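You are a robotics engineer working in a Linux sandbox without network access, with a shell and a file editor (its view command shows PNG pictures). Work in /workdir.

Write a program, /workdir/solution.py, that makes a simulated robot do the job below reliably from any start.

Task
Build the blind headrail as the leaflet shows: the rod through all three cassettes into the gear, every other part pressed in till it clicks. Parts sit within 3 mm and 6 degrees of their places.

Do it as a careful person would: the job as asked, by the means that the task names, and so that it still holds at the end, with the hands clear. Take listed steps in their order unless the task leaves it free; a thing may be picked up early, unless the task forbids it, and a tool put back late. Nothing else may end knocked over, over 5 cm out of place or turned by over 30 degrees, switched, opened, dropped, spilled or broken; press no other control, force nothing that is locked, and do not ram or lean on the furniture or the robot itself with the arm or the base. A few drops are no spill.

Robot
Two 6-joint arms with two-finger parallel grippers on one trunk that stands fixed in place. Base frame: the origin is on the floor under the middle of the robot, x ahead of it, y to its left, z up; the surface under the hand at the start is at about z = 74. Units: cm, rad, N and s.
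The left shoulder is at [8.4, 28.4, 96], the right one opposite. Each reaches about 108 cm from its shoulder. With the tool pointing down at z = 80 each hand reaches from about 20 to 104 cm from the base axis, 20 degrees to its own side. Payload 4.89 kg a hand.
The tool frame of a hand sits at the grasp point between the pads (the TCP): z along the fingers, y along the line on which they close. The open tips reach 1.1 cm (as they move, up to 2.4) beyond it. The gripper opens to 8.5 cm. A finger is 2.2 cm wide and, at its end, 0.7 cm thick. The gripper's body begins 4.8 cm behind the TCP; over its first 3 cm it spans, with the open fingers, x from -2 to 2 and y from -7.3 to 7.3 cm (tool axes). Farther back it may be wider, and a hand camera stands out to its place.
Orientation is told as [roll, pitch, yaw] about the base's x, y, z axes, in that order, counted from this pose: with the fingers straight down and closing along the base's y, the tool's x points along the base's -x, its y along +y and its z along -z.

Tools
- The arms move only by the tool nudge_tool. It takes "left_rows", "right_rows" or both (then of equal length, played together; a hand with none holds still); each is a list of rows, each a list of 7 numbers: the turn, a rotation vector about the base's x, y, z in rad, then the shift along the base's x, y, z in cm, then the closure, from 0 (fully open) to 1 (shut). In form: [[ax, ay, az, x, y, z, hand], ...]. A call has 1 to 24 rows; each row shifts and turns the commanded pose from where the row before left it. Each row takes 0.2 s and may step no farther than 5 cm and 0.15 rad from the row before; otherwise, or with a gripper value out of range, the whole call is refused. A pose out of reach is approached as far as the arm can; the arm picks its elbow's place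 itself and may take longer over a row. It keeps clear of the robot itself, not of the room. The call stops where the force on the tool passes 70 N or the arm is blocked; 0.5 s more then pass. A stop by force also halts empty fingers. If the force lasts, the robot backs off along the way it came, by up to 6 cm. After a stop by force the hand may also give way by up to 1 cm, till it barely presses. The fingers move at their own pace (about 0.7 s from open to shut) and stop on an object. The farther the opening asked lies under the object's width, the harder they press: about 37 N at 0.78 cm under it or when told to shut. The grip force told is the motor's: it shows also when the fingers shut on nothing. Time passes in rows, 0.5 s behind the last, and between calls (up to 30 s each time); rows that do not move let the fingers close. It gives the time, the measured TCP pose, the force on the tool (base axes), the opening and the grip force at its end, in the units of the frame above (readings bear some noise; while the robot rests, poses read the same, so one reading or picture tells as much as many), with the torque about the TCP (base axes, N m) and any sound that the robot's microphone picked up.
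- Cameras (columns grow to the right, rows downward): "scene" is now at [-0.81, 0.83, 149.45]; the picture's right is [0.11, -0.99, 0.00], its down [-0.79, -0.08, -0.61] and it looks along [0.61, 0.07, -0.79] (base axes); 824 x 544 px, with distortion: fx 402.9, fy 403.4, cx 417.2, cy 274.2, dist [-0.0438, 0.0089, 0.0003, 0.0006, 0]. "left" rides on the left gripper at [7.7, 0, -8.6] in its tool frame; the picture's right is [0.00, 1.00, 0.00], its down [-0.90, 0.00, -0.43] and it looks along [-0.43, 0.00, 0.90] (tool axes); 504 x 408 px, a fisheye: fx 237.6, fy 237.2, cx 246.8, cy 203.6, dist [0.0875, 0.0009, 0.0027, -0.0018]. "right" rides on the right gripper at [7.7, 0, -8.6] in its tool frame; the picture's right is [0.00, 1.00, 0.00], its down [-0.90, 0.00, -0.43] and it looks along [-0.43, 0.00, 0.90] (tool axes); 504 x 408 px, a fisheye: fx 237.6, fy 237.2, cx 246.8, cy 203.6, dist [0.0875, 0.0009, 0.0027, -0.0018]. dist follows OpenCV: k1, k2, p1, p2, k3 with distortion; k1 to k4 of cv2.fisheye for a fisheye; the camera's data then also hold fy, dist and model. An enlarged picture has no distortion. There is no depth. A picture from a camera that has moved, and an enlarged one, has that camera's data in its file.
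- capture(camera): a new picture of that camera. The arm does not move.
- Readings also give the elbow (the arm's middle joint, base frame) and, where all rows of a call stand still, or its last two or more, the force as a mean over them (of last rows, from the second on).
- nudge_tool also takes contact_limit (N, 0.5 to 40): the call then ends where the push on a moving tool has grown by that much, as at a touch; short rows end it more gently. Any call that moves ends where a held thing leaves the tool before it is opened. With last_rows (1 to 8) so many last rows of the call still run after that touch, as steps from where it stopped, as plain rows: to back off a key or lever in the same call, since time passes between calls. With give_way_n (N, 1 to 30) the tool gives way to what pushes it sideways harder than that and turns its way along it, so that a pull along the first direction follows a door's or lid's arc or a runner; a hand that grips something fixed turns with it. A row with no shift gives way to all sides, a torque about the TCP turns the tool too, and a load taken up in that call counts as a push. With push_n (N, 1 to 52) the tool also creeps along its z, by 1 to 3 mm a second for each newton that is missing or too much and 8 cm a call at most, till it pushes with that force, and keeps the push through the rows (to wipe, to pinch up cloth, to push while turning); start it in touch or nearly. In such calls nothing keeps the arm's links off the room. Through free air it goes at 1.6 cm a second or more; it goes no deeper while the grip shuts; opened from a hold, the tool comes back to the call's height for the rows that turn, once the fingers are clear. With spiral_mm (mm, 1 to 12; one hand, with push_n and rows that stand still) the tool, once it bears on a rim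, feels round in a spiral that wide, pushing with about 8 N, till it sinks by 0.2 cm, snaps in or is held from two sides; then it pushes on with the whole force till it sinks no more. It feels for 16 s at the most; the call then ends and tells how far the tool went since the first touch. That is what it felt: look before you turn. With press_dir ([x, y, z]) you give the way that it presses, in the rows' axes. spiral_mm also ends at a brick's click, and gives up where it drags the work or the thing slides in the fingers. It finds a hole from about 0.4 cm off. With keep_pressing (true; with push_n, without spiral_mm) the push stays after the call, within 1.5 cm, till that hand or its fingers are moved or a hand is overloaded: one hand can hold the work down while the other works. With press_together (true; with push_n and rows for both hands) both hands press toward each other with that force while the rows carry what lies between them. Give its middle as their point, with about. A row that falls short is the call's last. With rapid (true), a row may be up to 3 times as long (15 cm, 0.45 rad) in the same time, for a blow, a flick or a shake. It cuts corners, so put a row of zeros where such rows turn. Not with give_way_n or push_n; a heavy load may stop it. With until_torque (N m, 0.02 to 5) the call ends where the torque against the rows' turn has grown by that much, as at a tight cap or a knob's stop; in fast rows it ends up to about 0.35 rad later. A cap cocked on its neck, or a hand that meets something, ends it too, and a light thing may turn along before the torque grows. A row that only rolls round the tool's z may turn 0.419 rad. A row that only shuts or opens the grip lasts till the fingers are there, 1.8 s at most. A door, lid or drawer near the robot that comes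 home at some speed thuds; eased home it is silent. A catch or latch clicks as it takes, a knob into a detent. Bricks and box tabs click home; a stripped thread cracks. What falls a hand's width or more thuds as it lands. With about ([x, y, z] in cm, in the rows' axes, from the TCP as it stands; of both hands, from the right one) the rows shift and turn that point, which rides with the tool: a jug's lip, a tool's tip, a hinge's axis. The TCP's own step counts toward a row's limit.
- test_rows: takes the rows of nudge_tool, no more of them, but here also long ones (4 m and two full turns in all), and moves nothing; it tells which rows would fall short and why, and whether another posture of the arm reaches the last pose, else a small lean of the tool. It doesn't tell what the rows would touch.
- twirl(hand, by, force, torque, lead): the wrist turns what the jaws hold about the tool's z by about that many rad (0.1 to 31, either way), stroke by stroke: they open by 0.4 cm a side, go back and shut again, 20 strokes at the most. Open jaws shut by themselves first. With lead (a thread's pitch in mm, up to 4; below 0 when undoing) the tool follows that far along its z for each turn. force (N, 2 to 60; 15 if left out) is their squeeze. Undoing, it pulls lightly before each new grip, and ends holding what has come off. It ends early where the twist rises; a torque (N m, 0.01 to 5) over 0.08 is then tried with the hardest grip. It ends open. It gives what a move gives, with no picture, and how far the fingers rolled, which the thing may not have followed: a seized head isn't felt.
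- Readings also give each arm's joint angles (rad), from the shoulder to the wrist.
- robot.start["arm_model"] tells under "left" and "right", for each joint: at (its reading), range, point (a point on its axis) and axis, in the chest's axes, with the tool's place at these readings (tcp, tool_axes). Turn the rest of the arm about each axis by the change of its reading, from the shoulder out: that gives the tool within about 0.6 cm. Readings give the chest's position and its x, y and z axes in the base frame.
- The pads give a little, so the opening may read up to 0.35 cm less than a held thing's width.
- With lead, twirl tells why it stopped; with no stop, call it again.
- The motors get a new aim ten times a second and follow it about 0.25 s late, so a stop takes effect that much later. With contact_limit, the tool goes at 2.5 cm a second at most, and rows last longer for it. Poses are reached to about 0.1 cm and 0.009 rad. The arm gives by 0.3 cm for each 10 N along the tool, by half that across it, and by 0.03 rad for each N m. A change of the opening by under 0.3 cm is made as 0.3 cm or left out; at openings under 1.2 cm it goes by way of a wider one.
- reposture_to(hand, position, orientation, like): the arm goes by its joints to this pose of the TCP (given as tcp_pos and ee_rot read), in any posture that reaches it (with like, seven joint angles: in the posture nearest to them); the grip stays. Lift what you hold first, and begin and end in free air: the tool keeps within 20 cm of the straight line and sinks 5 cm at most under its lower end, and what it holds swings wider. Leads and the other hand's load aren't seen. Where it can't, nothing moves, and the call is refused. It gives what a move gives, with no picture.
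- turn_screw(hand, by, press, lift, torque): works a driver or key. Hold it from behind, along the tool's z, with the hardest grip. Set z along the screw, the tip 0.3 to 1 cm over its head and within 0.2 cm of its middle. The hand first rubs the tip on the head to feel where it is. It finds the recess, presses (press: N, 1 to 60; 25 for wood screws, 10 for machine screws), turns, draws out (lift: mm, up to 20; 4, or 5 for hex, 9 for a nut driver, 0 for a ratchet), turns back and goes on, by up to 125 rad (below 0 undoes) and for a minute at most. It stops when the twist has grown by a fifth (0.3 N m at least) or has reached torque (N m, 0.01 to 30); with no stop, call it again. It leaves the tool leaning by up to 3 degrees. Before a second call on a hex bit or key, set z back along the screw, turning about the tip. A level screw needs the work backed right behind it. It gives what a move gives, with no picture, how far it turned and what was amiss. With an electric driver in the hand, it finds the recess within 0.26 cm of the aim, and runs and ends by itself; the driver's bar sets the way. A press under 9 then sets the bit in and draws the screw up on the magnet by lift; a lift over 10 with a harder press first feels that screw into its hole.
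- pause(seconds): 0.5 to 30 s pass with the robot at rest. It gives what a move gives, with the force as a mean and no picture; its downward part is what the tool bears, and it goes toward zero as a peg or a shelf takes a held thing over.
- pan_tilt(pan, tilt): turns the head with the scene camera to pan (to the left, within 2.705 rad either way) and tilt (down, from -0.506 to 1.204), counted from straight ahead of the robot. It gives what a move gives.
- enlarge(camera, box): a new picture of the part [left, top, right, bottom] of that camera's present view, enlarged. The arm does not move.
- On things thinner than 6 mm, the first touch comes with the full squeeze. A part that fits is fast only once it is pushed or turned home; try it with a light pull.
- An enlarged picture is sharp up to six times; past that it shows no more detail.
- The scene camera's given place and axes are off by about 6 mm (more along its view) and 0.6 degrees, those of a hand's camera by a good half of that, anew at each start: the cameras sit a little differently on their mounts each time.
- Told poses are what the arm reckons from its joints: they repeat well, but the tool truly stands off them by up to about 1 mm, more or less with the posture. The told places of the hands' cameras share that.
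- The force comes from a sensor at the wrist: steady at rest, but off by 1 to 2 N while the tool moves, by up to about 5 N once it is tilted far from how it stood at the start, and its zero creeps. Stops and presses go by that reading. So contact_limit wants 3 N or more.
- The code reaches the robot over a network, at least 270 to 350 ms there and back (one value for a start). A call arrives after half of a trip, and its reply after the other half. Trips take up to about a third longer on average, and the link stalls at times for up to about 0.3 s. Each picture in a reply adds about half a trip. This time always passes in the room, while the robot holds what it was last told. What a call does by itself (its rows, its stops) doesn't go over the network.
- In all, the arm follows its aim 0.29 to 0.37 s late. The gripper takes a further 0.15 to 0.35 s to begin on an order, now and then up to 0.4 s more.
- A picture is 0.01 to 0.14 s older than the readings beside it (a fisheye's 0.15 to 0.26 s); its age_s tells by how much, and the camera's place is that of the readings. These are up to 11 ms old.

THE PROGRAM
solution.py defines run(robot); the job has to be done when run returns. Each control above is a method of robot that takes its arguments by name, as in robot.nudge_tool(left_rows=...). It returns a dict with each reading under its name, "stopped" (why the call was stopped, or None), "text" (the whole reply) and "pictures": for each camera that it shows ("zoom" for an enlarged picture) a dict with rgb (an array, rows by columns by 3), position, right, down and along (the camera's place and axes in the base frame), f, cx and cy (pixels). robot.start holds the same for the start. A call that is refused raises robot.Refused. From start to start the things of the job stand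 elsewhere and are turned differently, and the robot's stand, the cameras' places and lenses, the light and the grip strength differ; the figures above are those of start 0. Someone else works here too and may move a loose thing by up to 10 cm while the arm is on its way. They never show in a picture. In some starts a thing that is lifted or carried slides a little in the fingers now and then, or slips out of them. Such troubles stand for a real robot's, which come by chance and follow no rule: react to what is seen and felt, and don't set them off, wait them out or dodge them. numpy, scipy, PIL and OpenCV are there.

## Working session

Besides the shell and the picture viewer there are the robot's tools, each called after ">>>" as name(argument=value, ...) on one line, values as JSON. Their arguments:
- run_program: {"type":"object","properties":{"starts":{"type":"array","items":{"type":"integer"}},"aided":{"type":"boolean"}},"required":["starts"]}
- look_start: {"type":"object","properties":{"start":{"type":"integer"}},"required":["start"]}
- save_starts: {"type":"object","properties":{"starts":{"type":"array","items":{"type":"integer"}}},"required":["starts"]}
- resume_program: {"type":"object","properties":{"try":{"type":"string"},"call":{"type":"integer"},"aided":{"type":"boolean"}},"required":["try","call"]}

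Start 0 reads:
time: 0.0
left_tcp_pos: [70.1, 39.77, 103.4]
left_ee_rot: [0.0, 0.0, 0.0]
left_wrist_force: [0.0, 0.0, 0.0]
left_ft_torque: [0.0, 0.0, 0.0]
left_grip_width: 8.51
left_grasp_force: 0.1
left_joint angles: [-0.176, 0.346, 0.0, 1.44, 1.785, 1.571, -0.176]
left_elbow: [20.3, 43.8, 136.01]
right_tcp_pos: [53.41, -17.0, 106.74]
right_ee_rot: [0.0, 0.0, 0.0]
right_wrist_force: [0.0, 0.0, 0.0]
right_ft_torque: [0.0, 0.0, 0.0]
right_grip_width: 8.51
right_grasp_force: 0.0
right_joint angles: [0.232, 0.08, 0.0, 1.681, 1.761, 1.571, 0.232]
right_elbow: [9.11, -40.49, 138.4]
chest position: [-0.02, -0.01, 96.01]
chest axes: [[1.0, 0.0, 0.0], [0.0, 1.0, 0.0], [0.0, 0.0, 1.0]]
head pan, tilt: [0.106, 0.913]
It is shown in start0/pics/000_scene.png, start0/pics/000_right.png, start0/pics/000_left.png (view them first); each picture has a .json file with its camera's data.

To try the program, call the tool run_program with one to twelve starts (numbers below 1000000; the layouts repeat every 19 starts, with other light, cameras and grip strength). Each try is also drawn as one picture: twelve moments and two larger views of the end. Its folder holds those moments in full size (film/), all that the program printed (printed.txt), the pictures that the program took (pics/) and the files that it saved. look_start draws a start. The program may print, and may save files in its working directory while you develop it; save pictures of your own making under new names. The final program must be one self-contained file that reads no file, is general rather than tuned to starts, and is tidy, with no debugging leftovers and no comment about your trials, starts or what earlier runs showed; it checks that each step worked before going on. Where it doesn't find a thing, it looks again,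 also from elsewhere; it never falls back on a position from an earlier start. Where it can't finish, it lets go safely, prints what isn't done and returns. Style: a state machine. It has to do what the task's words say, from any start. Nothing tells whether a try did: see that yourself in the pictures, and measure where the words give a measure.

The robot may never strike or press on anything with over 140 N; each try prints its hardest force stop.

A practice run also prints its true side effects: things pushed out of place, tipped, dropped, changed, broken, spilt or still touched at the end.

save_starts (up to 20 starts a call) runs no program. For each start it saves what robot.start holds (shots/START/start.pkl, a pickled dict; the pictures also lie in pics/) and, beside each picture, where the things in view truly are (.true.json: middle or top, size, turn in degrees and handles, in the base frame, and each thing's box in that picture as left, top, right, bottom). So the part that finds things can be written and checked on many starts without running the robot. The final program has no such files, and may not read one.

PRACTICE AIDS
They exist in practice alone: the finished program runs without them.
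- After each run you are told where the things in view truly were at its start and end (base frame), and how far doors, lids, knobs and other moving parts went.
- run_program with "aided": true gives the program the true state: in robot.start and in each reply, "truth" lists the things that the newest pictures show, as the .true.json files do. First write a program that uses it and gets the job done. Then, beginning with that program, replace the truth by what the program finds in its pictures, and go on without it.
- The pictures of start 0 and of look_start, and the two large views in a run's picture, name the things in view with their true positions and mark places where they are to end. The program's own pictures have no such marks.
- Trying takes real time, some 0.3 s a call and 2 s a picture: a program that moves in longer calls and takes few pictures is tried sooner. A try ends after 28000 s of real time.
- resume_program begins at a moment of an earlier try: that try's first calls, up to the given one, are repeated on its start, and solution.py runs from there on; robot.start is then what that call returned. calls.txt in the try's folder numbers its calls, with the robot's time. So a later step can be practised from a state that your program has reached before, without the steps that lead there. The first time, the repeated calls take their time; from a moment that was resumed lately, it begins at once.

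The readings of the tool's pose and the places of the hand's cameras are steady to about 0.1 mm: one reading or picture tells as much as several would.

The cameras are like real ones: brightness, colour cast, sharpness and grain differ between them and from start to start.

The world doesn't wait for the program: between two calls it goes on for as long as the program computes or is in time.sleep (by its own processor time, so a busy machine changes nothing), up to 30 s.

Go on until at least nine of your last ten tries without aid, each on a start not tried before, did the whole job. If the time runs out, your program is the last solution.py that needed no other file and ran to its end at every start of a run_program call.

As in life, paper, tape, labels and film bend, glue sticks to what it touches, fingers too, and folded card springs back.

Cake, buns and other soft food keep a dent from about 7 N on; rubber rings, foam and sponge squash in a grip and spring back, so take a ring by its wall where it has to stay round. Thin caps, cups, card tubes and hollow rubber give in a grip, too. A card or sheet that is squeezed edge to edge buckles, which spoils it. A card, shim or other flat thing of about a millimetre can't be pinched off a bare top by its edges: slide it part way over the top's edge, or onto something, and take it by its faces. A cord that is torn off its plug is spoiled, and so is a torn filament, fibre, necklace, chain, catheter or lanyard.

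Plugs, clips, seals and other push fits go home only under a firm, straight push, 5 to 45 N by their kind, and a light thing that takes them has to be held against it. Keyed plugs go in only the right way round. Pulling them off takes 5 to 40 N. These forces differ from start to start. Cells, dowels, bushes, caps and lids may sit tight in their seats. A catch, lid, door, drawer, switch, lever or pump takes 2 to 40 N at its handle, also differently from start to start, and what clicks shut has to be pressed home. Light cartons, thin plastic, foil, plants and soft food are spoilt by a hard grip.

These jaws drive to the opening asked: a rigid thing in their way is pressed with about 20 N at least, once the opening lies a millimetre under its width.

```bash
cd /workdir; ls -laR . | head -50; cat start0/pics/*.json; nproc; free -g; python3 -V
```

```text
.:
total 16
drwxr-xr-x  4 agent agent 4096 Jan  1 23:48 .
drwxr-xr-x 22 root  root  4096 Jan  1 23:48 ..
drwxr-xr-x  2 agent agent 4096 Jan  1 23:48 pics
drwxr-xr-x  3 agent agent 4096 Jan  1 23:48 start0

./pics:
total 8
drwxr-xr-x 2 agent agent 4096 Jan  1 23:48 .
drwxr-xr-x 4 agent agent 4096 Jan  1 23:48 ..

./start0:
total 12
drwxr-xr-x 3 agent agent 4096 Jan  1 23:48 .
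drwxr-xr-x 4 agent agent 4096 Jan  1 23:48 ..
drwxr-xr-x 2 agent agent 4096 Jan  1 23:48 pics

./start0/pics:
total 1124
drwxr-xr-x 2 agent agent   4096 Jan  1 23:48 .
drwxr-xr-x 3 agent agent   4096 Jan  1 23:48 ..
-rw-r--r-- 1 agent agent    270 Jan  1  1970 000_left.json
-rw-r--r-- 1 agent agent 308104 Jan  1  1970 000_left.png
-rw-r--r-- 1 agent agent    269 Jan  1  1970 000_right.json
-rw-r--r-- 1 agent agent 246817 Jan  1  1970 000_right.png
-rw-r--r-- 1 agent agent    270 Jan  1  1970 000_scene.json
-rw-r--r-- 1 agent agent 565407 Jan  1  1970 000_scene.png
{"position": [62.24, 39.77, 112.03], "right": [-0.0014, 1.0, -0.0003], "down": [0.9024, 0.0013, 0.4309], "along": [0.4309, 0.0003, -0.9024], "f": 237.6, "cx": 246.8, "cy": 203.6, "fy": 237.2, "dist": [0.0875, 0.0009, 0.0027, -0.0018], "model": "fisheye", "age_s": 0.211}{"position": [45.71, -16.99, 115.25], "right": [-0.0011, 1.0, 0.0005], "down": [0.9026, 0.0008, 0.4303], "along": [0.4303, 0.001, -0.9026], "f": 237.6, "cx": 246.8, "cy": 203.6, "fy": 237.2, "dist": [0.0875, 0.0009, 0.0027, -0.0018], "model": "fisheye", "age_s": 0.187}{"position": [-0.81, 0.83, 149.45], "right": [0.1062, -0.9943, 0.0], "down": [-0.7865, -0.084, -0.6119], "along": [0.6084, 0.065, -0.791], "f": 402.9, "cx": 417.2, "cy": 274.2, "fy": 403.4, "dist": [-0.0438, 0.0089, 0.0003, 0.0006, 0], "model": "radial", "age_s": 0.089}2
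               total        used        free      shared  buff/cache   available
Mem:               3           0           3           0           0           3
Swap:              0           0           0
Python 3.13.15
```

View /workdir/start0/pics/000_scene.png

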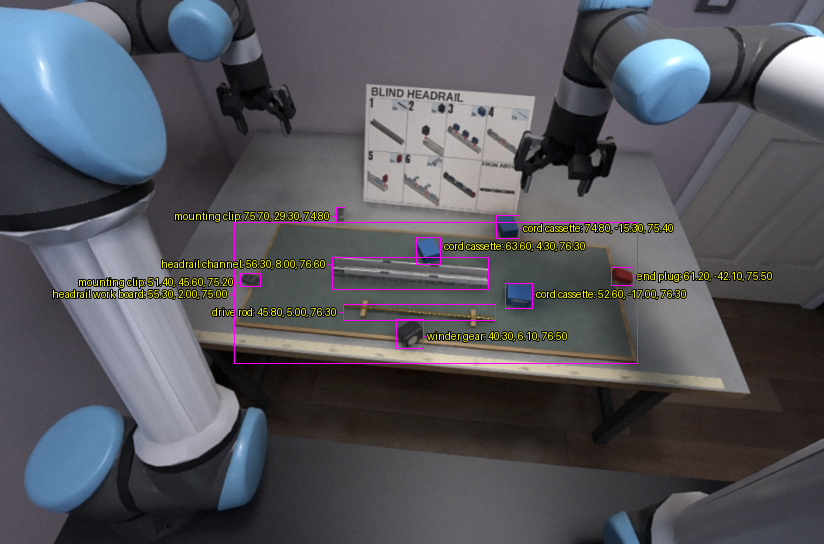

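View /workdir/start0/pics/000_right.png

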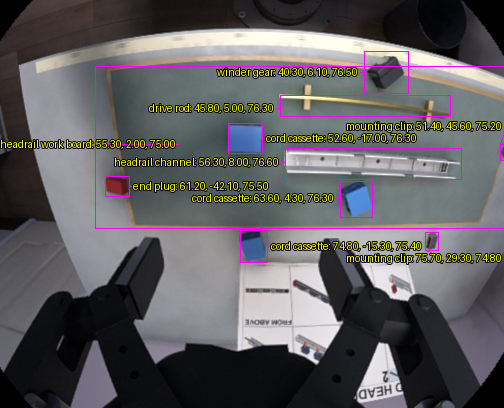

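View /workdir/start0/pics/000_left.png

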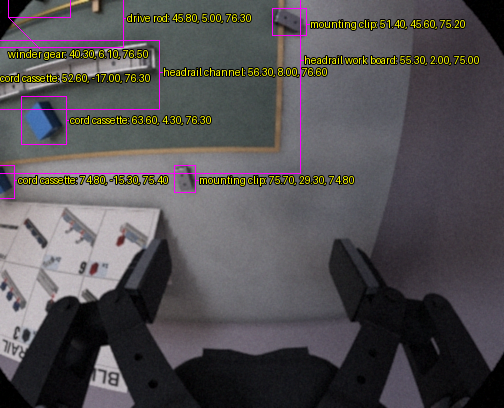

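>>> save_starts(starts=[0,1,2,3,4,5,6,7,8,9,10,11,12,13,14,15,16,17,18])

```text
shots/0: start.pkl, pics/000_scene.true.json, pics/000_right.true.json, pics/000_left.true.json
shots/1: start.pkl, pics/000_scene.true.json, pics/000_right.true.json, pics/000_left.true.json
shots/2: start.pkl, pics/000_scene.true.json, pics/000_right.true.json, pics/000_left.true.json
shots/3: start.pkl, pics/000_scene.true.json, pics/000_right.true.json, pics/000_left.true.json
shots/4: start.pkl, pics/000_scene.true.json, pics/000_right.true.json, pics/000_left.true.json
shots/5: start.pkl, pics/000_scene.true.json, pics/000_right.true.json, pics/000_left.true.json
shots/6: start.pkl, pics/000_scene.true.json, pics/000_right.true.json, pics/000_left.true.json
shots/7: start.pkl, pics/000_scene.true.json, pics/000_right.true.json, pics/000_left.true.json
shots/8: start.pkl, pics/000_scene.true.json, pics/000_right.true.json, pics/000_left.true.json
shots/9: start.pkl, pics/000_scene.true.json, pics/000_right.true.json, pics/000_left.true.json
shots/10: start.pkl, pics/000_scene.true.json, pics/000_right.true.json, pics/000_left.true.json
shots/11: start.pkl, pics/000_scene.true.json, pics/000_right.true.json, pics/000_left.true.json
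shots/12: start.pkl, pics/000_scene.true.json, pics/000_right.true.json, pics/000_left.true.json
shots/13: start.pkl, pics/000_scene.true.json, pics/000_right.true.json, pics/000_left.true.json
shots/14: start.pkl, pics/000_scene.true.json, pics/000_right.true.json, pics/000_left.true.json
shots/15: start.pkl, pics/000_scene.true.json, pics/000_right.true.json, pics/000_left.true.json
shots/16: start.pkl, pics/000_scene.true.json, pics/000_right.true.json, pics/000_left.true.json
shots/17: start.pkl, pics/000_scene.true.json, pics/000_right.true.json, pics/000_left.true.json
shots/18: start.pkl, pics/000_scene.true.json, pics/000_right.true.json, pics/000_left.true.json
```

```bash
cd /workdir; ls shots shots/0 shots/0/pics; cat shots/0/pics/*scene.true.json; pip list 2>/dev/null
```

```text
shots:
0
1
10
11
12
13
14
15
16
17
18
2
3
4
5
6
7
8
9

shots/0:
pics
start.pkl

shots/0/pics:
000_left.json
000_left.png
000_left.true.json
000_right.json
000_right.png
000_right.true.json
000_scene.json
000_scene.png
000_scene.true.json
{"time_s": 0.0, "things": [{"name": "drive rod", "centre": [45.8, 5.0, 76.3], "size": [33.2, 0.5, 0.5], "yaw": -90.0, "tilt": 0, "foot_top_z": [76.1, 76.6], "box": [343, 304, 495, 320]}, {"name": "winder gear", "centre": [40.3, 6.1, 76.5], "size": [3.5, 3.4, 4.6], "yaw": 43.0, "tilt": 90, "foot_top_z": [74.6, 78.5], "box": [396, 319, 423, 348]}, {"name": "cord cassette", "centre": [63.6, 4.3, 76.3], "size": [5.2, 2.8, 4.2], "yaw": 26.0, "tilt": 90, "foot_top_z": [74.9, 77.7], "box": [416, 237, 440, 264]}, {"name": "cord cassette", "centre": [52.6, -17.0, 76.3], "size": [5.2, 2.8, 4.2], "yaw": -93.0, "tilt": 90, "foot_top_z": [74.9, 77.7], "box": [505, 283, 532, 308]}, {"name": "cord cassette", "centre": [74.8, -15.3, 75.4], "size": [5.2, 2.8, 4.2],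 "yaw": 16.0, "tilt": 90, "foot_top_z": [74.0, 76.8], "box": [496, 215, 519, 238]}, {"name": "end plug", "centre": [61.2, -42.1, 75.5], "size": [1.8, 2.8, 4.4], "yaw": -90.0, "tilt": 106, "foot_top_z": [74.0, 77.0], "box": [611, 267, 633, 285]}, {"name": "mounting clip", "centre": [51.4, 45.6, 75.2], "size": [2.0, 4.0, 1.6], "yaw": -18.0, "tilt": 13, "foot_top_z": [74.0, 76.5], "box": [240, 273, 260, 286]}, {"name": "mounting clip", "centre": [75.7, 29.3, 74.8], "size": [2.0, 4.0, 1.6], "yaw": -79.0, "tilt": 0, "foot_top_z": [74.0, 75.6], "box": [336, 207, 345, 222]}, {"name": "headrail work board", "centre": [55.3, 2.0, 75.0], "size": [86.0, 32.0, 2.1], "yaw": -90.0, "tilt": 0, "foot_top_z": [74.0, 76.1], "box": [234, 222, 637, 363]}, {"name": "headrail channel", "centre": [56.3, 8.0, 76.6], "size": [36.0, 3.4, 3.4], "yaw": -90.0, "tilt": 0, "foot_top_z": [74.9, 78.3], "box": [332, 257, 488, 289]}]}
```

```bash
cd /workdir; python3 - <<'E'
import json,pickle
for s in range(19):
    d=json.load(open(f'shots/{s}/pics/000_scene.true.json'))
    print('---',s)
    for t in d['things']:
        print('  ',t['name'][:18].ljust(18),t['centre'],t['size'],t['yaw'],t['tilt'],t['foot_top_z'],{k:v for k,v in t.items() if k not in('name','centre','size','yaw','tilt','foot_top_z','box')})
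d=pickle.load(open('shots/0/start.pkl','rb'))
for k,v in d.items():
    if k=='pictures':
        for c,p in v.items(): print(c,{a:(b if a!='rgb' else b.shape) for a,b in p.items()})
    else: print(k,v)
E
```

```text
--- 0
   drive rod          [45.8, 5.0, 76.3] [33.2, 0.5, 0.5] -90.0 0 [76.1, 76.6] {}
   winder gear        [40.3, 6.1, 76.5] [3.5, 3.4, 4.6] 43.0 90 [74.6, 78.5] {}
   cord cassette      [63.6, 4.3, 76.3] [5.2, 2.8, 4.2] 26.0 90 [74.9, 77.7] {}
   cord cassette      [52.6, -17.0, 76.3] [5.2, 2.8, 4.2] -93.0 90 [74.9, 77.7] {}
   cord cassette      [74.8, -15.3, 75.4] [5.2, 2.8, 4.2] 16.0 90 [74.0, 76.8] {}
   end plug           [61.2, -42.1, 75.5] [1.8, 2.8, 4.4] -90.0 106 [74.0, 77.0] {}
   mounting clip      [51.4, 45.6, 75.2] [2.0, 4.0, 1.6] -18.0 13 [74.0, 76.5] {}
   mounting clip      [75.7, 29.3, 74.8] [2.0, 4.0, 1.6] -79.0 0 [74.0, 75.6] {}
   headrail work boar [55.3, 2.0, 75.0] [86.0, 32.0, 2.1] -90.0 0 [74.0, 76.1] {}
   headrail channel   [56.3, 8.0, 76.6] [36.0, 3.4, 3.4] -90.0 0 [74.9, 78.3] {}
--- 1
   drive rod          [45.8, 5.0, 76.3] [33.2, 0.5, 0.5] -90.0 0 [76.1, 76.6] {}
   winder gear        [50.3, 41.7, 76.5] [3.5, 3.4, 4.6] 94.0 90 [74.6, 78.5] {}
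   cord cassette      [43.3, -33.8, 76.3] [5.2, 2.8, 4.2] -97.0 90 [74.9, 77.7] {}
   cord cassette      [56.8, -27.4, 76.3] [5.2, 2.8, 4.2] 68.0 90 [74.9, 77.7] {}
   cord cassette      [67.8, -4.0, 76.3] [5.2, 2.8, 4.2] 11.0 90 [74.9, 77.7] {}
   end plug           [83.7, -27.4, 74.9] [1.8, 2.8, 4.4] 13.0 90 [74.0, 75.8] {}
   mounting clip      [69.9, 5.6, 75.2] [2.0, 4.0, 1.6] -87.0 13 [74.0, 76.5] {}
   mounting clip      [42.6, 23.3, 75.7] [2.0, 4.0, 1.6] 14.0 0 [74.9, 76.5] {}
   headrail channel   [56.3, 8.0, 76.6] [36.0, 3.4, 3.4] -90.0 0 [74.9, 78.3] {}
   headrail work boar [55.3, 2.0, 75.0] [86.0, 32.0, 2.1] -90.0 0 [74.0, 76.1] {}
--- 2
   drive rod          [50.8, 10.0, 76.3] [33.2, 0.5, 0.5] -90.0 0 [76.1, 76.6] {}
   winder gear        [51.8, 32.4, 76.5] [3.5, 3.4, 4.6] 76.0 90 [74.6, 78.5] {}
   cord cassette      [48.6, -15.6, 76.3] [5.2, 2.8, 4.2] 87.0 90 [74.9, 77.7] {}
   cord cassette      [77.3, 2.6, 76.1] [5.2, 2.8, 4.2] -44.0 81 [74.0, 78.2] {}
   cord cassette      [57.4, -24.1, 76.3] [5.2, 2.8, 4.2] 91.0 90 [74.9, 77.7] {}
   end plug           [45.0, -23.4, 75.8] [1.8, 2.8, 4.4] -163.0 90 [74.9, 76.7] {}
   mounting clip      [71.9, 15.2, 75.7] [2.0, 4.0, 1.6] 174.0 0 [74.9, 76.5] {}
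   mounting clip      [52.9, 41.5, 75.7] [2.0, 4.0, 1.6] -25.0 0 [74.9, 76.5] {}
   headrail channel   [61.3, 13.0, 76.6] [36.0, 3.4, 3.4] -90.0 0 [74.9, 78.3] {}
   headrail work boar [60.3, 7.0, 75.0] [86.0, 32.0, 2.1] -90.0 0 [74.0, 76.1] {}
--- 3
   drive rod          [50.8, 15.0, 76.3] [33.2, 0.5, 0.5] -90.0 0 [76.1, 76.6] {}
   winder gear        [70.1, 27.4, 76.5] [3.5, 3.4, 4.6] -104.0 90 [74.6, 78.5] {}
   cord cassette      [45.4, 8.3, 76.3] [5.2, 2.8, 4.2] 68.0 90 [74.9, 77.7] {}
   cord cassette      [66.2, 5.8, 76.3] [5.2, 2.8, 4.2] -98.0 90 [74.9, 77.7] {}
   cord cassette      [58.1, -16.4, 76.3] [5.2, 2.8, 4.2] -79.0 90 [74.9, 77.7] {}
   end plug           [74.2, -0.6, 75.8] [1.8, 2.8, 4.4] 112.0 90 [74.9, 76.7] {}
   mounting clip      [70.1, 12.4, 75.7] [2.0, 4.0, 1.6] 47.0 0 [74.9, 76.5] {}
   mounting clip      [53.6, 49.6, 75.7] [2.0, 4.0, 1.6] -133.0 0 [74.9, 76.5] {}
   headrail channel   [61.3, 18.0, 76.6] [36.0, 3.4, 3.4] -90.0 0 [74.9, 78.3] {}
   headrail work boar [60.3, 12.0, 75.0] [86.0, 32.0, 2.1] -90.0 0 [74.0, 76.1] {}
--- 4
   drive rod          [45.8, 10.0, 76.3] [33.2, 0.5, 0.5] -90.0 0 [76.1, 76.6] {}
   winder gear        [55.4, 39.9, 76.5] [3.5, 3.4, 4.6] 94.0 90 [74.6, 78.5] {}
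   cord cassette      [70.8, 10.2, 76.3] [5.2, 2.8, 4.2] 158.0 90 [74.9, 77.7] {}
   cord cassette      [57.2, -11.1, 76.3] [5.2, 2.8, 4.2] 43.0 90 [74.9, 77.7] {}
   cord cassette      [68.7, 1.8, 76.3] [5.2, 2.8, 4.2] -158.0 90 [74.9, 77.7] {}
   end plug           [45.0, -17.1, 75.8] [1.8, 2.8, 4.4] 62.0 90 [74.9, 76.7] {}
   mounting clip      [43.9, 43.9, 75.7] [2.0, 4.0, 1.6] 13.0 0 [74.9, 76.5] {}
   mounting clip      [78.9, 38.4, 74.8] [2.0, 4.0, 1.6] 83.0 0 [74.0, 75.6] {}
   headrail work boar [55.3, 7.0, 75.0] [86.0, 32.0, 2.1] -90.0 0 [74.0, 76.1] {}
   headrail channel   [56.3, 13.0, 76.6] [36.0, 3.4, 3.4] -90.0 0 [74.9, 78.3] {}
   headrail leaflet   [93.1, 3.7, 87.3] [42.0, 19.3, 26.5] -77.0 0 [74.0, 100.5] {}
--- 5
   drive rod          [50.8, -5.0, 76.3] [33.2, 0.5, 0.5] -90.0 0 [76.1, 76.6] {}
   winder gear        [78.7, 6.9, 76.0] [3.5, 3.4, 4.6] -163.0 90 [74.0, 78.0] {}
   cord cassette      [69.0, -13.0, 76.3] [5.2, 2.8, 4.2] 108.0 90 [74.9, 77.7] {}
   cord cassette      [64.5, -29.2, 76.3] [5.2, 2.8, 4.2] 44.0 90 [74.9, 77.7] {}
   cord cassette      [77.8, -43.2, 76.0] [5.2, 2.8, 4.2] 113.0 102 [74.0, 78.0] {}
   end plug           [42.0, -24.4, 75.4] [1.8, 2.8, 4.4] -180.0 101 [74.0, 76.7] {}
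   mounting clip      [69.3, 10.2, 75.7] [2.0, 4.0, 1.6] 163.0 0 [74.9, 76.5] {}
   mounting clip      [45.6, -2.9, 75.7] [2.0, 4.0, 1.6] -63.0 0 [74.9, 76.5] {}
   headrail channel   [61.3, -2.0, 76.6] [36.0, 3.4, 3.4] -90.0 0 [74.9, 78.3] {}
   headrail work boar [60.3, -8.0, 75.0] [86.0, 32.0, 2.1] -90.0 0 [74.0, 76.1] {}
--- 6
   drive rod          [50.8, -5.0, 76.3] [33.2, 0.5, 0.5] -90.0 0 [76.1, 76.6] {}
   winder gear        [67.6, 21.8, 76.5] [3.5, 3.4, 4.6] 52.0 90 [74.6, 78.5] {}
   cord cassette      [75.5, 3.4, 76.3] [5.2, 2.8, 4.2] 14.0 90 [74.9, 77.7] {}
   cord cassette      [67.9, -31.2, 76.3] [5.2, 2.8, 4.2] -12.0 90 [74.9, 77.7] {}
   cord cassette      [78.8, -33.2, 75.9] [5.2, 2.8, 4.2] -24.0 86 [74.0, 77.8] {}
   end plug           [58.7, -34.8, 75.8] [1.8, 2.8, 4.4] -140.0 90 [74.9, 76.7] {}
   mounting clip      [82.5, 10.1, 74.8] [2.0, 4.0, 1.6] -65.0 0 [74.0, 75.6] {}
   mounting clip      [42.9, 5.6, 75.2] [2.0, 4.0, 1.6] -85.0 13 [74.0, 76.5] {}
   headrail channel   [61.3, -2.0, 76.6] [36.0, 3.4, 3.4] -90.0 0 [74.9, 78.3] {}
   headrail work boar [60.3, -8.0, 75.0] [86.0, 32.0, 2.1] -90.0 0 [74.0, 76.1] {}
--- 7
   drive rod          [50.8, 0.0, 76.3] [33.2, 0.5, 0.5] -90.0 0 [76.1, 76.6] {}
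   winder gear        [77.2, 5.9, 76.3] [3.5, 3.4, 4.6] -152.0 81 [74.0, 78.6] {}
   cord cassette      [42.8, -10.3, 76.0] [5.2, 2.8, 4.2] -124.0 100 [74.0, 78.1] {}
   cord cassette      [72.6, -13.6, 76.3] [5.2, 2.8, 4.2] -171.0 90 [74.9, 77.7] {}
   cord cassette      [57.5, -31.6, 76.3] [5.2, 2.8, 4.2] 21.0 90 [74.9, 77.7] {}
   end plug           [41.0, -1.7, 74.9] [1.8, 2.8, 4.4] 133.0 90 [74.0, 75.8] {}
   mounting clip      [71.8, 35.7, 75.7] [2.0, 4.0, 1.6] 59.0 0 [74.9, 76.5] {}
   mounting clip      [56.8, 25.1, 75.7] [2.0, 4.0, 1.6] -53.0 0 [74.9, 76.5] {}
   headrail work boar [60.3, -3.0, 75.0] [86.0, 32.0, 2.1] -90.0 0 [74.0, 76.1] {}
   headrail channel   [61.3, 3.0, 76.6] [36.0, 3.4, 3.4] -90.0 0 [74.9, 78.3] {}
   headrail leaflet   [98.8, -2.7, 87.3] [42.0, 19.3, 26.5] -103.0 0 [74.0, 100.5] {}
--- 8
   drive rod          [45.8, 10.0, 76.3] [33.2, 0.5, 0.5] -90.0 0 [76.1, 76.6] {}
   winder gear        [41.6, 41.3, 76.5] [3.5, 3.4, 4.6] -75.0 90 [74.6, 78.5] {}
   cord cassette      [74.2, -30.3, 75.9] [5.2, 2.8, 4.2] -46.0 84 [74.0, 77.8] {}
   cord cassette      [63.7, -0.5, 76.3] [5.2, 2.8, 4.2] -27.0 90 [74.9, 77.7] {}
   cord cassette      [75.7, -10.2, 75.4] [5.2, 2.8, 4.2] 147.0 90 [74.0, 76.8] {}
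   end plug           [60.6, -12.9, 75.8] [1.8, 2.8, 4.4] 133.0 90 [74.9, 76.7] {}
   mounting clip      [51.6, 49.0, 75.7] [2.0, 4.0, 1.6] 68.0 0 [74.9, 76.5] {}
   mounting clip      [47.6, 30.3, 75.7] [2.0, 4.0, 1.6] 98.0 0 [74.9, 76.5] {}
   headrail channel   [56.3, 13.0, 76.6] [36.0, 3.4, 3.4] -90.0 0 [74.9, 78.3] {}
   headrail work boar [55.3, 7.0, 75.0] [86.0, 32.0, 2.1] -90.0 0 [74.0, 76.1] {}
--- 9
   drive rod          [45.8, 0.0, 76.3] [33.2, 0.5, 0.5] -90.0 0 [76.1, 76.6] {}
   winder gear        [63.3, 9.3, 76.5] [3.5, 3.4, 4.6] 152.0 90 [74.6, 78.5] {}
   cord cassette      [63.1, -48.5, 75.8] [5.2, 2.8, 4.2] 173.0 77 [74.0, 77.7] {}
   cord cassette      [69.9, -14.5, 76.3] [5.2, 2.8, 4.2] -25.0 90 [74.9, 77.7] {}
   cord cassette      [45.6, -21.1, 76.3] [5.2, 2.8, 4.2] -140.0 90 [74.9, 77.7] {}
   end plug           [40.7, -0.9, 75.8] [1.8, 2.8, 4.4] -169.0 90 [74.9, 76.7] {}
   mounting clip      [48.7, 39.1, 75.2] [2.0, 4.0, 1.6] 14.0 13 [74.0, 76.5] {}
   mounting clip      [51.7, 32.7, 75.7] [2.0, 4.0, 1.6] 8.0 0 [74.9, 76.5] {}
   headrail channel   [56.3, 3.0, 76.6] [36.0, 3.4, 3.4] -90.0 0 [74.9, 78.3] {}
   headrail work boar [55.3, -3.0, 75.0] [86.0, 32.0, 2.1] -90.0 0 [74.0, 76.1] {}
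   headrail leaflet   [90.0, -6.7, 87.3] [42.0, 19.3, 26.5] -103.0 0 [74.0, 100.5] {}
--- 10
   drive rod          [50.8, 0.0, 76.3] [33.2, 0.5, 0.5] -90.0 0 [76.1, 76.6] {}
   winder gear        [51.2, 23.8, 76.5] [3.5, 3.4, 4.6] -49.0 90 [74.6, 78.5] {}
   cord cassette      [70.9, -5.8, 76.3] [5.2, 2.8, 4.2] -145.0 90 [74.9, 77.7] {}
   cord cassette      [79.5, -41.2, 75.9] [5.2, 2.8, 4.2] 152.0 104 [74.0, 77.8] {}
   cord cassette      [53.5, -24.2, 76.3] [5.2, 2.8, 4.2] 27.0 90 [74.9, 77.7] {}
   end plug           [64.0, -27.0, 75.8] [1.8, 2.8, 4.4] 24.0 90 [74.9, 76.7] {}
   mounting clip      [55.9, 11.3, 75.7] [2.0, 4.0, 1.6] 134.0 0 [74.9, 76.5] {}
   mounting clip      [43.1, 17.0, 75.2] [2.0, 4.0, 1.6] -41.0 13 [74.0, 76.5] {}
   headrail channel   [61.3, 3.0, 76.6] [36.0, 3.4, 3.4] -90.0 0 [74.9, 78.3] {}
   headrail work boar [60.3, -3.0, 75.0] [86.0, 32.0, 2.1] -90.0 0 [74.0, 76.1] {}
   headrail leaflet   [94.5, 1.1, 87.3] [42.0, 19.3, 26.5] -76.0 0 [74.0, 100.5] {}
--- 11
   drive rod          [40.8, 10.0, 76.3] [33.2, 0.5, 0.5] -90.0 0 [76.1, 76.6] {}
   winder gear        [45.2, 50.8, 76.4] [3.5, 3.4, 4.6] 36.0 76 [73.7, 79.0] {}
   cord cassette      [48.4, -18.0, 76.3] [5.2, 2.8, 4.2] -141.0 90 [74.9, 77.7] {}
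   cord cassette      [56.3, -38.7, 75.9] [5.2, 2.8, 4.2] 18.0 104 [74.0, 77.7] {}
   cord cassette      [61.4, -14.9, 76.3] [5.2, 2.8, 4.2] -29.0 90 [74.9, 77.7] {}
   end plug           [33.6, 10.9, 75.6] [1.8, 2.8, 4.4] -180.0 99 [74.0, 77.2] {}
   mounting clip      [60.2, 34.5, 75.7] [2.0, 4.0, 1.6] 31.0 0 [74.9, 76.5] {}
   mounting clip      [66.0, -1.9, 75.2] [2.0, 4.0, 1.6] -61.0 13 [74.0, 76.5] {}
   headrail channel   [51.3, 13.0, 76.6] [36.0, 3.4, 3.4] -90.0 0 [74.9, 78.3] {}
   headrail work boar [50.3, 7.0, 75.0] [86.0, 32.0, 2.1] -90.0 0 [74.0, 76.1] {}
   headrail leaflet   [84.9, 0.2, 87.3] [42.0, 19.3, 26.5] -77.0 0 [74.0, 100.5] {}
--- 12
   drive rod          [55.8, 10.0, 76.3] [33.2, 0.5, 0.5] -90.0 0 [76.1, 76.6] {}
   winder gear        [48.1, 32.0, 76.1] [3.5, 3.4, 4.6] 169.0 90 [73.8, 78.5] {}
   cord cassette      [84.3, -6.5, 75.9] [5.2, 2.8, 4.2] 154.0 94 [74.0, 77.8] {}
   cord cassette      [80.8, -27.5, 76.3] [5.2, 2.8, 4.2] -50.0 90 [74.9, 77.7] {}
   cord cassette      [75.8, -38.1, 75.9] [5.2, 2.8, 4.2] -143.0 82 [74.0, 77.9] {}
   end plug           [47.9, -29.5, 75.4] [1.8, 2.8, 4.4] -180.0 84 [74.0, 76.9] {}
   mounting clip      [82.8, 41.2, 75.2] [2.0, 4.0, 1.6] -110.0 13 [74.0, 76.5] {}
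   mounting clip      [92.3, 46.0, 74.8] [2.0, 4.0, 1.6] 89.0 0 [74.0, 75.6] {}
   headrail work boar [65.3, 7.0, 75.0] [86.0, 32.0, 2.1] -90.0 0 [74.0, 76.1] {}
   headrail channel   [66.3, 13.0, 76.6] [36.0, 3.4, 3.4] -90.0 0 [74.9, 78.3] {}
--- 13
   drive rod          [35.8, 0.0, 76.3] [33.2, 0.5, 0.5] -90.0 0 [76.1, 76.6] {}
   winder gear        [53.0, 8.7, 76.5] [3.5, 3.4, 4.6] -88.0 90 [74.6, 78.5] {}
   cord cassette      [46.3, -23.0, 76.3] [5.2, 2.8, 4.2] -4.0 90 [74.9, 77.7] {}
   cord cassette      [40.8, -42.5, 76.3] [5.2, 2.8, 4.2] 101.0 90 [74.9, 77.7] {}
   cord cassette      [32.1, -38.1, 76.3] [5.2, 2.8, 4.2] 38.0 90 [74.9, 77.7] {}
   end plug           [42.5, -17.3, 75.8] [1.8, 2.8, 4.4] -86.0 90 [74.9, 76.7] {}
   mounting clip      [52.6, -2.2, 75.7] [2.0, 4.0, 1.6] 59.0 0 [74.9, 76.5] {}
   mounting clip      [62.0, 19.3, 75.2] [2.0, 4.0, 1.6] -11.0 13 [74.0, 76.5] {}
   headrail channel   [46.3, 3.0, 76.6] [36.0, 3.4, 3.4] -90.0 0 [74.9, 78.3] {}
   headrail work boar [45.3, -3.0, 75.0] [86.0, 32.0, 2.1] -90.0 0 [74.0, 76.1] {}
   headrail leaflet   [83.5, -0.7, 87.3] [42.0, 19.3, 26.5] -97.0 0 [74.0, 100.5] {}
--- 14
   drive rod          [50.8, 0.0, 76.3] [33.2, 0.5, 0.5] -90.0 0 [76.1, 76.6] {}
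   winder gear        [67.5, 9.3, 76.5] [3.5, 3.4, 4.6] 130.0 90 [74.6, 78.5] {}
   cord cassette      [58.5, -18.3, 76.3] [5.2, 2.8, 4.2] -9.0 90 [74.9, 77.7] {}
   cord cassette      [56.6, -24.3, 76.3] [5.2, 2.8, 4.2] -92.0 90 [74.9, 77.7] {}
   cord cassette      [74.3, -40.1, 76.3] [5.2, 2.8, 4.2] 171.0 90 [74.9, 77.7] {}
   end plug           [42.3, -24.7, 75.4] [1.8, 2.8, 4.4] 180.0 81 [74.0, 76.8] {}
   mounting clip      [54.9, 18.5, 75.7] [2.0, 4.0, 1.6] -173.0 0 [74.9, 76.5] {}
   mounting clip      [74.2, 16.4, 75.7] [2.0, 4.0, 1.6] -137.0 0 [74.9, 76.5] {}
   headrail channel   [61.3, 3.0, 76.6] [36.0, 3.4, 3.4] -90.0 0 [74.9, 78.3] {}
   headrail work boar [60.3, -3.0, 75.0] [86.0, 32.0, 2.1] -90.0 0 [74.0, 76.1] {}
   headrail leaflet   [95.4, 0.6, 87.3] [42.0, 19.3, 26.5] -79.0 0 [74.0, 100.5] {}
--- 15
   drive rod          [40.8, 10.0, 76.3] [33.2, 0.5, 0.5] -90.0 0 [76.1, 76.6] {}
   winder gear        [38.1, 33.5, 76.5] [3.5, 3.4, 4.6] 19.0 90 [74.6, 78.5] {}
   cord cassette      [68.9, -4.3, 75.9] [5.2, 2.8, 4.2] -54.0 83 [74.0, 77.8] {}
   cord cassette      [64.8, -17.0, 76.3] [5.2, 2.8, 4.2] 145.0 90 [74.9, 77.7] {}
   cord cassette      [44.0, -21.0, 76.3] [5.2, 2.8, 4.2] -1.0 90 [74.9, 77.7] {}
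   end plug           [54.1, -12.2, 75.8] [1.8, 2.8, 4.4] -98.0 90 [74.9, 76.7] {}
   mounting clip      [33.7, 23.3, 75.2] [2.0, 4.0, 1.6] 16.0 13 [74.0, 76.5] {}
   mounting clip      [68.1, 38.7, 75.2] [2.0, 4.0, 1.6] 65.0 13 [74.0, 76.5] {}
   headrail channel   [51.3, 13.0, 76.6] [36.0, 3.4, 3.4] -90.0 0 [74.9, 78.3] {}
   headrail work boar [50.3, 7.0, 75.0] [86.0, 32.0, 2.1] -90.0 0 [74.0, 76.1] {}
--- 16
   drive rod          [45.8, 0.0, 76.3] [33.2, 0.5, 0.5] -90.0 0 [76.1, 76.6] {}
   winder gear        [56.2, 41.5, 76.1] [3.5, 3.4, 4.6] 70.0 90 [73.8, 78.5] {}
   cord cassette      [68.3, -5.6, 76.3] [5.2, 2.8, 4.2] 125.0 90 [74.9, 77.7] {}
   cord cassette      [73.1, -37.1, 75.9] [5.2, 2.8, 4.2] 98.0 103 [74.0, 77.9] {}
   cord cassette      [55.0, -44.6, 76.3] [5.2, 2.8, 4.2] 106.0 90 [74.9, 77.7] {}
   end plug           [59.9, -23.7, 75.8] [1.8, 2.8, 4.4] -42.0 90 [74.9, 76.7] {}
   mounting clip      [49.2, 36.0, 75.7] [2.0, 4.0, 1.6] 36.0 0 [74.9, 76.5] {}
   mounting clip      [50.1, 13.1, 75.7] [2.0, 4.0, 1.6] -47.0 0 [74.9, 76.5] {}
   headrail channel   [56.3, 3.0, 76.6] [36.0, 3.4, 3.4] -90.0 0 [74.9, 78.3] {}
   headrail work boar [55.3, -3.0, 75.0] [86.0, 32.0, 2.1] -90.0 0 [74.0, 76.1] {}
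--- 17
   drive rod          [55.8, -5.0, 76.3] [33.2, 0.5, 0.5] -90.0 0 [76.1, 76.6] {}
   winder gear        [72.1, 5.7, 76.5] [3.5, 3.4, 4.6] 130.0 90 [74.6, 78.5] {}
   cord cassette      [71.3, -24.2, 76.3] [5.2, 2.8, 4.2] -99.0 90 [74.9, 77.7] {}
   cord cassette      [58.6, -49.4, 76.3] [5.2, 2.8, 4.2] 55.0 90 [74.9, 77.7] {}
   cord cassette      [53.6, -29.6, 76.3] [5.2, 2.8, 4.2] -77.0 90 [74.9, 77.7] {}
   end plug           [72.1, -18.6, 75.8] [1.8, 2.8, 4.4] -71.0 90 [74.9, 76.7] {}
   mounting clip      [82.7, 26.0, 75.2] [2.0, 4.0, 1.6] -102.0 13 [74.0, 76.5] {}
   mounting clip      [60.0, 2.3, 75.7] [2.0, 4.0, 1.6] -49.0 0 [74.9, 76.5] {}
   headrail channel   [66.3, -2.0, 76.6] [36.0, 3.4, 3.4] -90.0 0 [74.9, 78.3] {}
   headrail work boar [65.3, -8.0, 75.0] [86.0, 32.0, 2.1] -90.0 0 [74.0, 76.1] {}
--- 18
   drive rod          [50.8, 0.0, 76.3] [33.2, 0.5, 0.5] -90.0 0 [76.1, 76.6] {}
   winder gear        [58.4, 37.1, 76.5] [3.5, 3.4, 4.6] 58.0 90 [74.6, 78.5] {}
   cord cassette      [74.5, -15.4, 76.3] [5.2, 2.8, 4.2] -31.0 90 [74.9, 77.7] {}
   cord cassette      [41.8, -23.4, 75.4] [5.2, 2.8, 4.2] -83.0 90 [74.0, 76.8] {}
   cord cassette      [58.4, -28.6, 76.3] [5.2, 2.8, 4.2] 69.0 90 [74.9, 77.7] {}
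   end plug           [66.3, -43.7, 75.8] [1.8, 2.8, 4.4] -42.0 90 [74.9, 76.7] {}
   mounting clip      [59.4, 29.5, 75.7] [2.0, 4.0, 1.6] 160.0 0 [74.9, 76.5] {}
   mounting clip      [81.2, 9.7, 74.8] [2.0, 4.0, 1.6] 132.0 0 [74.0, 75.6] {}
   headrail work boar [60.3, -3.0, 75.0] [86.0, 32.0, 2.1] -90.0 0 [74.0, 76.1] {}
   headrail channel   [61.3, 3.0, 76.6] [36.0, 3.4, 3.4] -90.0 0 [74.9, 78.3] {}
stopped None
text time: 0.0
left_tcp_pos: [70.1, 39.77, 103.4]
left_ee_rot: [0.0, 0.0, 0.0]
left_wrist_force: [0.0, 0.0, 0.0]
left_ft_torque: [0.0, 0.0, 0.0]
left_grip_width: 8.51
left_grasp_force: 0.1
left_joint angles: [-0.176, 0.346, 0.0, 1.44, 1.785, 1.571, -0.176]
left_elbow: [20.3, 43.8, 136.01]
right_tcp_pos: [53.41, -17.0, 106.74]
right_ee_rot: [0.0, 0.0, 0.0]
right_wrist_force: [0.0, 0.0, 0.0]
right_ft_torque: [0.0, 0.0, 0.0]
right_grip_width: 8.51
right_grasp_force: 0.0
right_joint angles: [0.232, 0.08, 0.0, 1.681, 1.761, 1.571, 0.232]
right_elbow: [9.11, -40.49, 138.4]
chest position: [-0.02, -0.01, 96.01]
chest axes: [[1.0, 0.0, 0.0], [0.0, 1.0, 0.0], [0.0, 0.0, 1.0]]
head pan, tilt: [0.106, 0.913]
time 0.0
left_tcp_pos [70.1, 39.77, 103.4]
left_ee_rot [0.0, 0.0, 0.0]
left_wrist_force [0.0, 0.0, 0.0]
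left_ft_torque [0.0, 0.0, 0.0]
left_grip_width 8.51
left_grasp_force 0.1
left_joint angles [-0.176, 0.346, 0.0, 1.44, 1.785, 1.571, -0.176]
left_elbow [20.3, 43.8, 136.01]
right_tcp_pos [53.41, -17.0, 106.74]
right_ee_rot [0.0, 0.0, 0.0]
right_wrist_force [0.0, 0.0, 0.0]
right_ft_torque [0.0, 0.0, 0.0]
right_grip_width 8.51
right_grasp_force 0.0
right_joint angles [0.232, 0.08, 0.0, 1.681, 1.761, 1.571, 0.232]
right_elbow [9.11, -40.49, 138.4]
chest position [-0.02, -0.01, 96.01]
chest axes [[1.0, 0.0, 0.0], [0.0, 1.0, 0.0], [0.0, 0.0, 1.0]]
head pan, tilt [0.106, 0.913]
scene {'position': array([ -0.81,   0.83, 149.45]), 'right': array([ 0.1062, -0.9943,  0.    ]), 'down': array([-0.7865, -0.084 , -0.6119]), 'along': array([ 0.6084,  0.065 , -0.791 ]), 'f': 402.9, 'cx': 417.2, 'cy': 274.2, 'fy': 403.4, 'dist': array([-0.0438,  0.0089,  0.0003,  0.0006,  0.    ]), 'model': 'radial', 'age_s': 0.089, 'rgb': (544, 824, 3)}
right {'position': array([ 45.71, -16.99, 115.25]), 'right': array([-1.1e-03,  1.0e+00,  5.0e-04]), 'down': array([9.026e-01, 8.000e-04, 4.303e-01]), 'along': array([ 0.4303,  0.001 , -0.9026]), 'f': 237.6, 'cx': 246.8, 'cy': 203.6, 'fy': 237.2, 'dist': array([ 0.0875,  0.0009,  0.0027, -0.0018]), 'model': 'fisheye', 'age_s': 0.187, 'rgb': (408, 504, 3)}
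left {'position': array([ 62.24,  39.77, 112.03]), 'right': array([-1.4e-03,  1.0e+00, -3.0e-04]), 'down': array([0.9024, 0.0013, 0.4309]), 'along': array([ 4.309e-01,  3.000e-04, -9.024e-01]), 'f': 237.6, 'cx': 246.8, 'cy': 203.6, 'fy': 237.2, 'dist': array([ 0.0875,  0.0009,  0.0027, -0.0018]), 'model': 'fisheye', 'age_s': 0.211, 'rgb': (408, 504, 3)}
arm_model {'left': {'at': [-0.17575, 0.34627, 0.0, 1.4392, 1.78565, 1.57045, -0.17575], 'range': [[-2.96706, 2.96706], [-1.65806, 1.95477], [0.0, 0.0], [0.03491, 2.86234], [-1.15192, 4.76475], [-2.96706, 2.96706], [-3.05433, 3.05433]], 'point': [[6.0, 42.0, 0.0], [8.41, 28.41, 0.0], [8.41, 28.41, 0.0], [20.32, 43.83, 39.98], [58.03, 50.53, 31.63], [60.25, 38.03, 31.63], [70.1, 39.77, 21.63]], 'axis': [[0.0, 0.0, -1.0], [-0.1749, 0.9846, 0.0], [0.0, 0.0, 0.0], [-0.1749, 0.9846, 0.0], [0.1749, -0.9846, 0.0], [0.9846, 0.1749, 0.0001], [-0.0002, 0.0004, 1.0]], 'slides': [False, False, False, False, False, False, False], 'tcp': [70.1, 39.77, 7.42], 'tool_axes': [[-1.0, -0.0001, -0.0002], [-0.0001, 1.0, -0.0004], [0.0002, -0.0004, -1.0]]}, 'right': {'at': [0.2323, 0.07976, 0.0, 1.68128, 1.76139, 1.57062, 0.2323], 'range': [[-2.96706, 2.96706], [-1.65806, 1.95477], [0.0, 0.0], [0.03491, 2.86234], [-1.15192, 4.76475], [-2.96706, 2.96706], [-3.05433, 3.05433]], 'point': [[6.0, -42.0, 0.0], [2.82, -28.57, 0.0], [2.82, -28.57, 0.0], [9.13, -40.54, 42.36], [46.59, -31.68, 34.95], [43.67, -19.32, 34.95], [53.4, -17.02, 24.96]], 'axis': [[0.0, 0.0, 1.0], [-0.2302, 0.9732, 0.0], [0.0, 0.0, 0.0], [-0.2302, 0.9732, 0.0], [0.2302, -0.9732, 0.0], [-0.9732, -0.2302, -0.0004], [0.0003, 0.0002, -1.0]], 'slides': [False, False, False, False, False, False, False], 'tcp': [53.41, -17.01, 10.75], 'tool_axes': [[-1.0, 0.0001, -0.0003], [0.0001, 1.0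, 0.0002], [0.0003, 0.0002, -1.0]]}}
```

```bash
cd /workdir; python3 - <<'E'
from PIL import Image
ims=[Image.open(f'shots/{s}/pics/000_scene.png') for s in range(19)]
for k in range(0,19,6):
    M=Image.new('RGB',(824*2,544*3))
    for i,im in enumerate(ims[k:k+6]): M.paste(im,((i%2)*824,(i//2)*544))
    M.save(f'/tmp/m{k}.png')
E
```

```text
(no output)
```

View /tmp/m0.png

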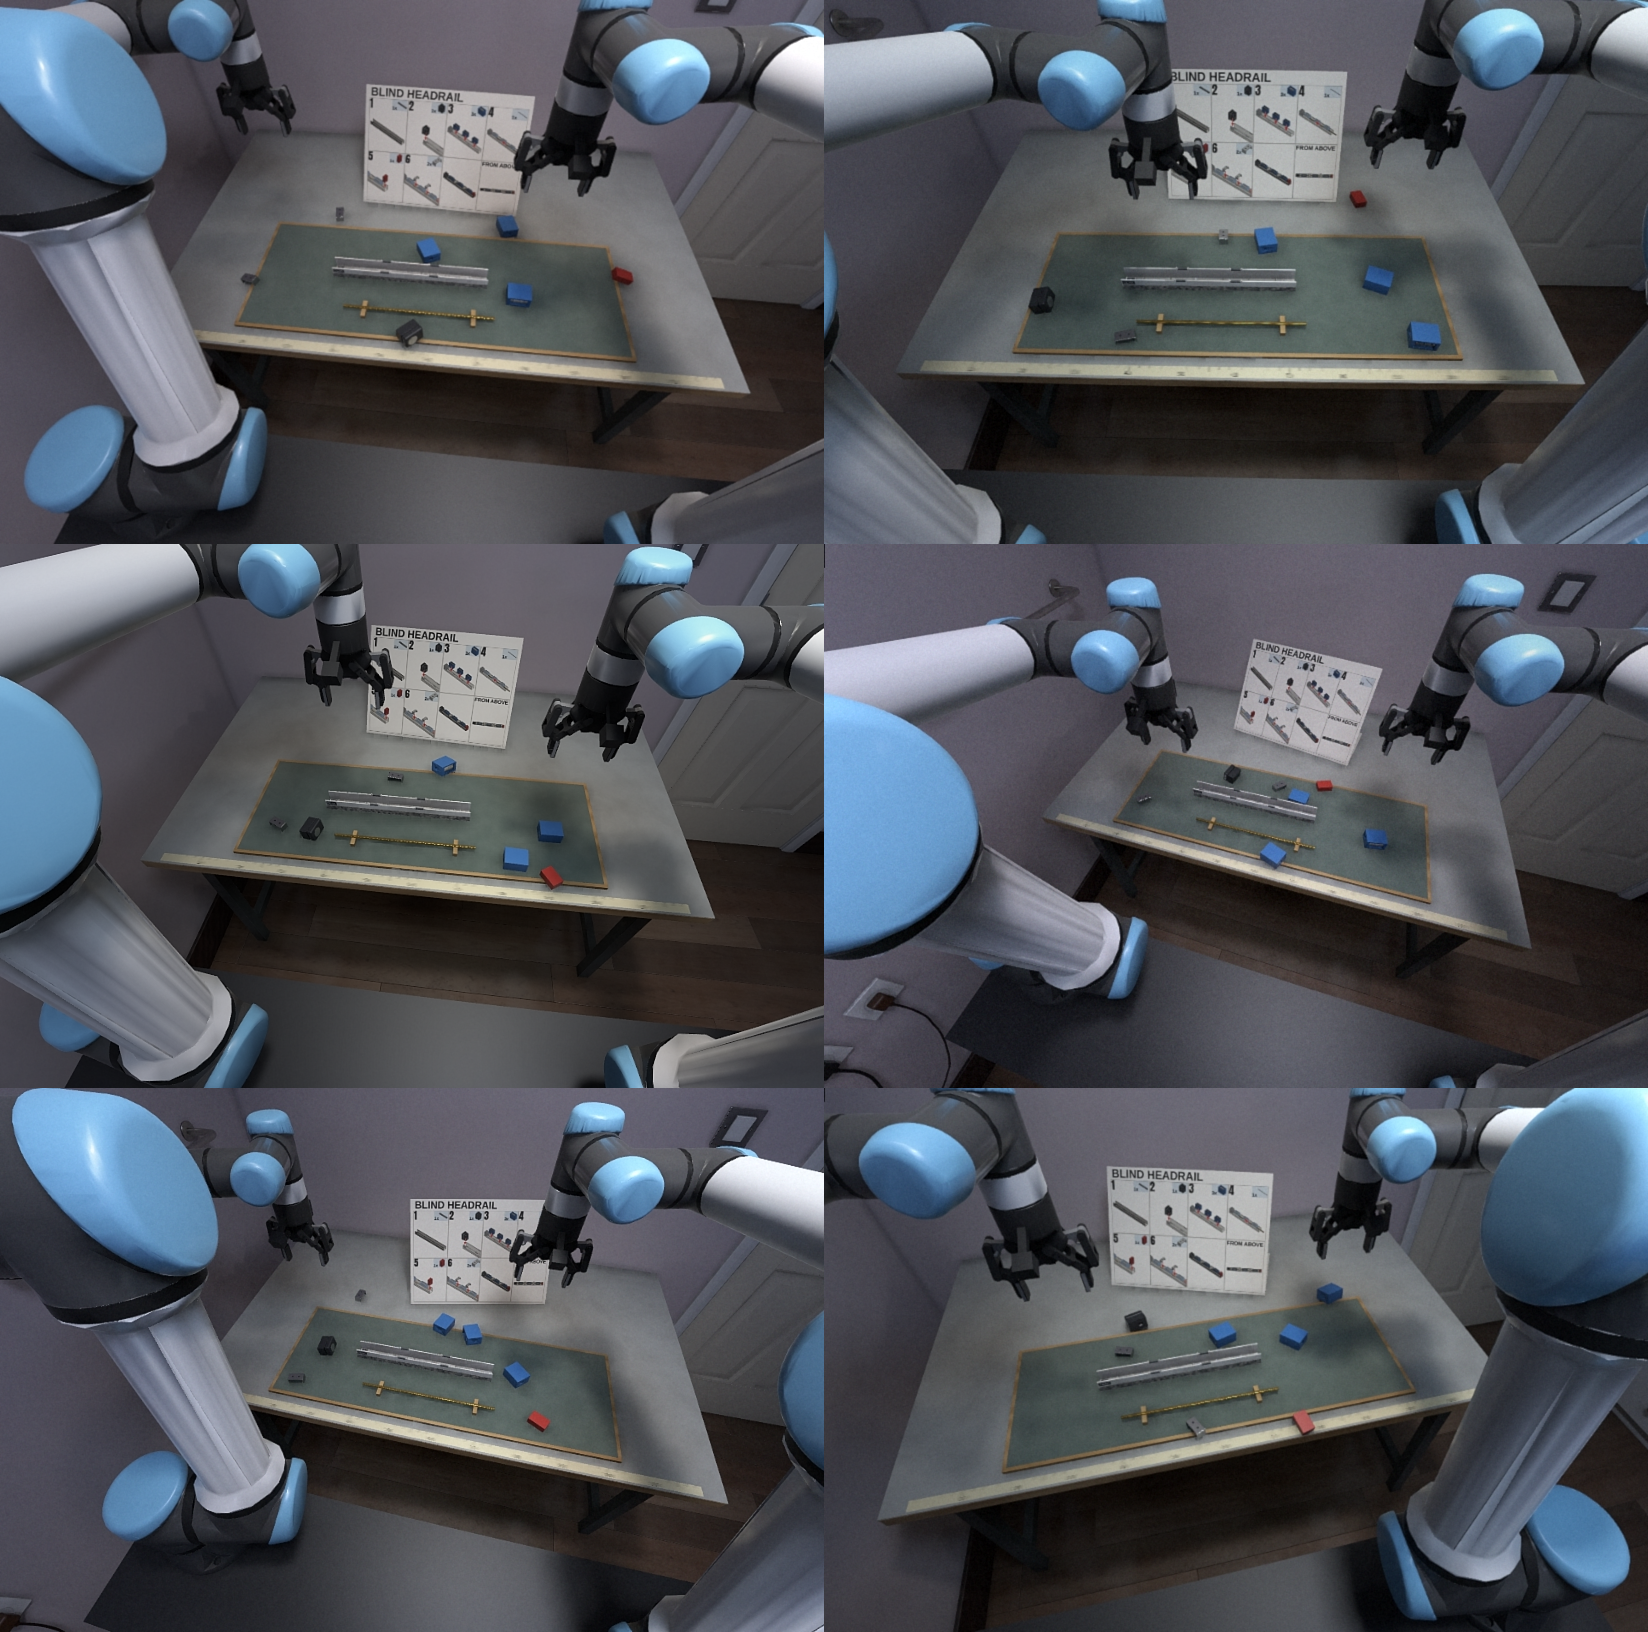

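```bash
cd /workdir; cat > solution.py <<'E'
import numpy as np, json
def run(robot):
    print(robot.start.get('truth'))
    r=robot.enlarge(camera='scene',box=[275,70,455,215])
    print(r['text']); print({k:(v if k!='rgb' else v.shape) for k,v in r['pictures']['zoom'].items()})
    print(r.keys())
    for b in ([280,85,370,150],[360,85,450,150],[280,140,370,210],[360,140,450,210],[265,250,355,310],[350,245,440,305]):
        r=robot.enlarge(camera='scene',box=b)
E
```

```text
(no output)
```

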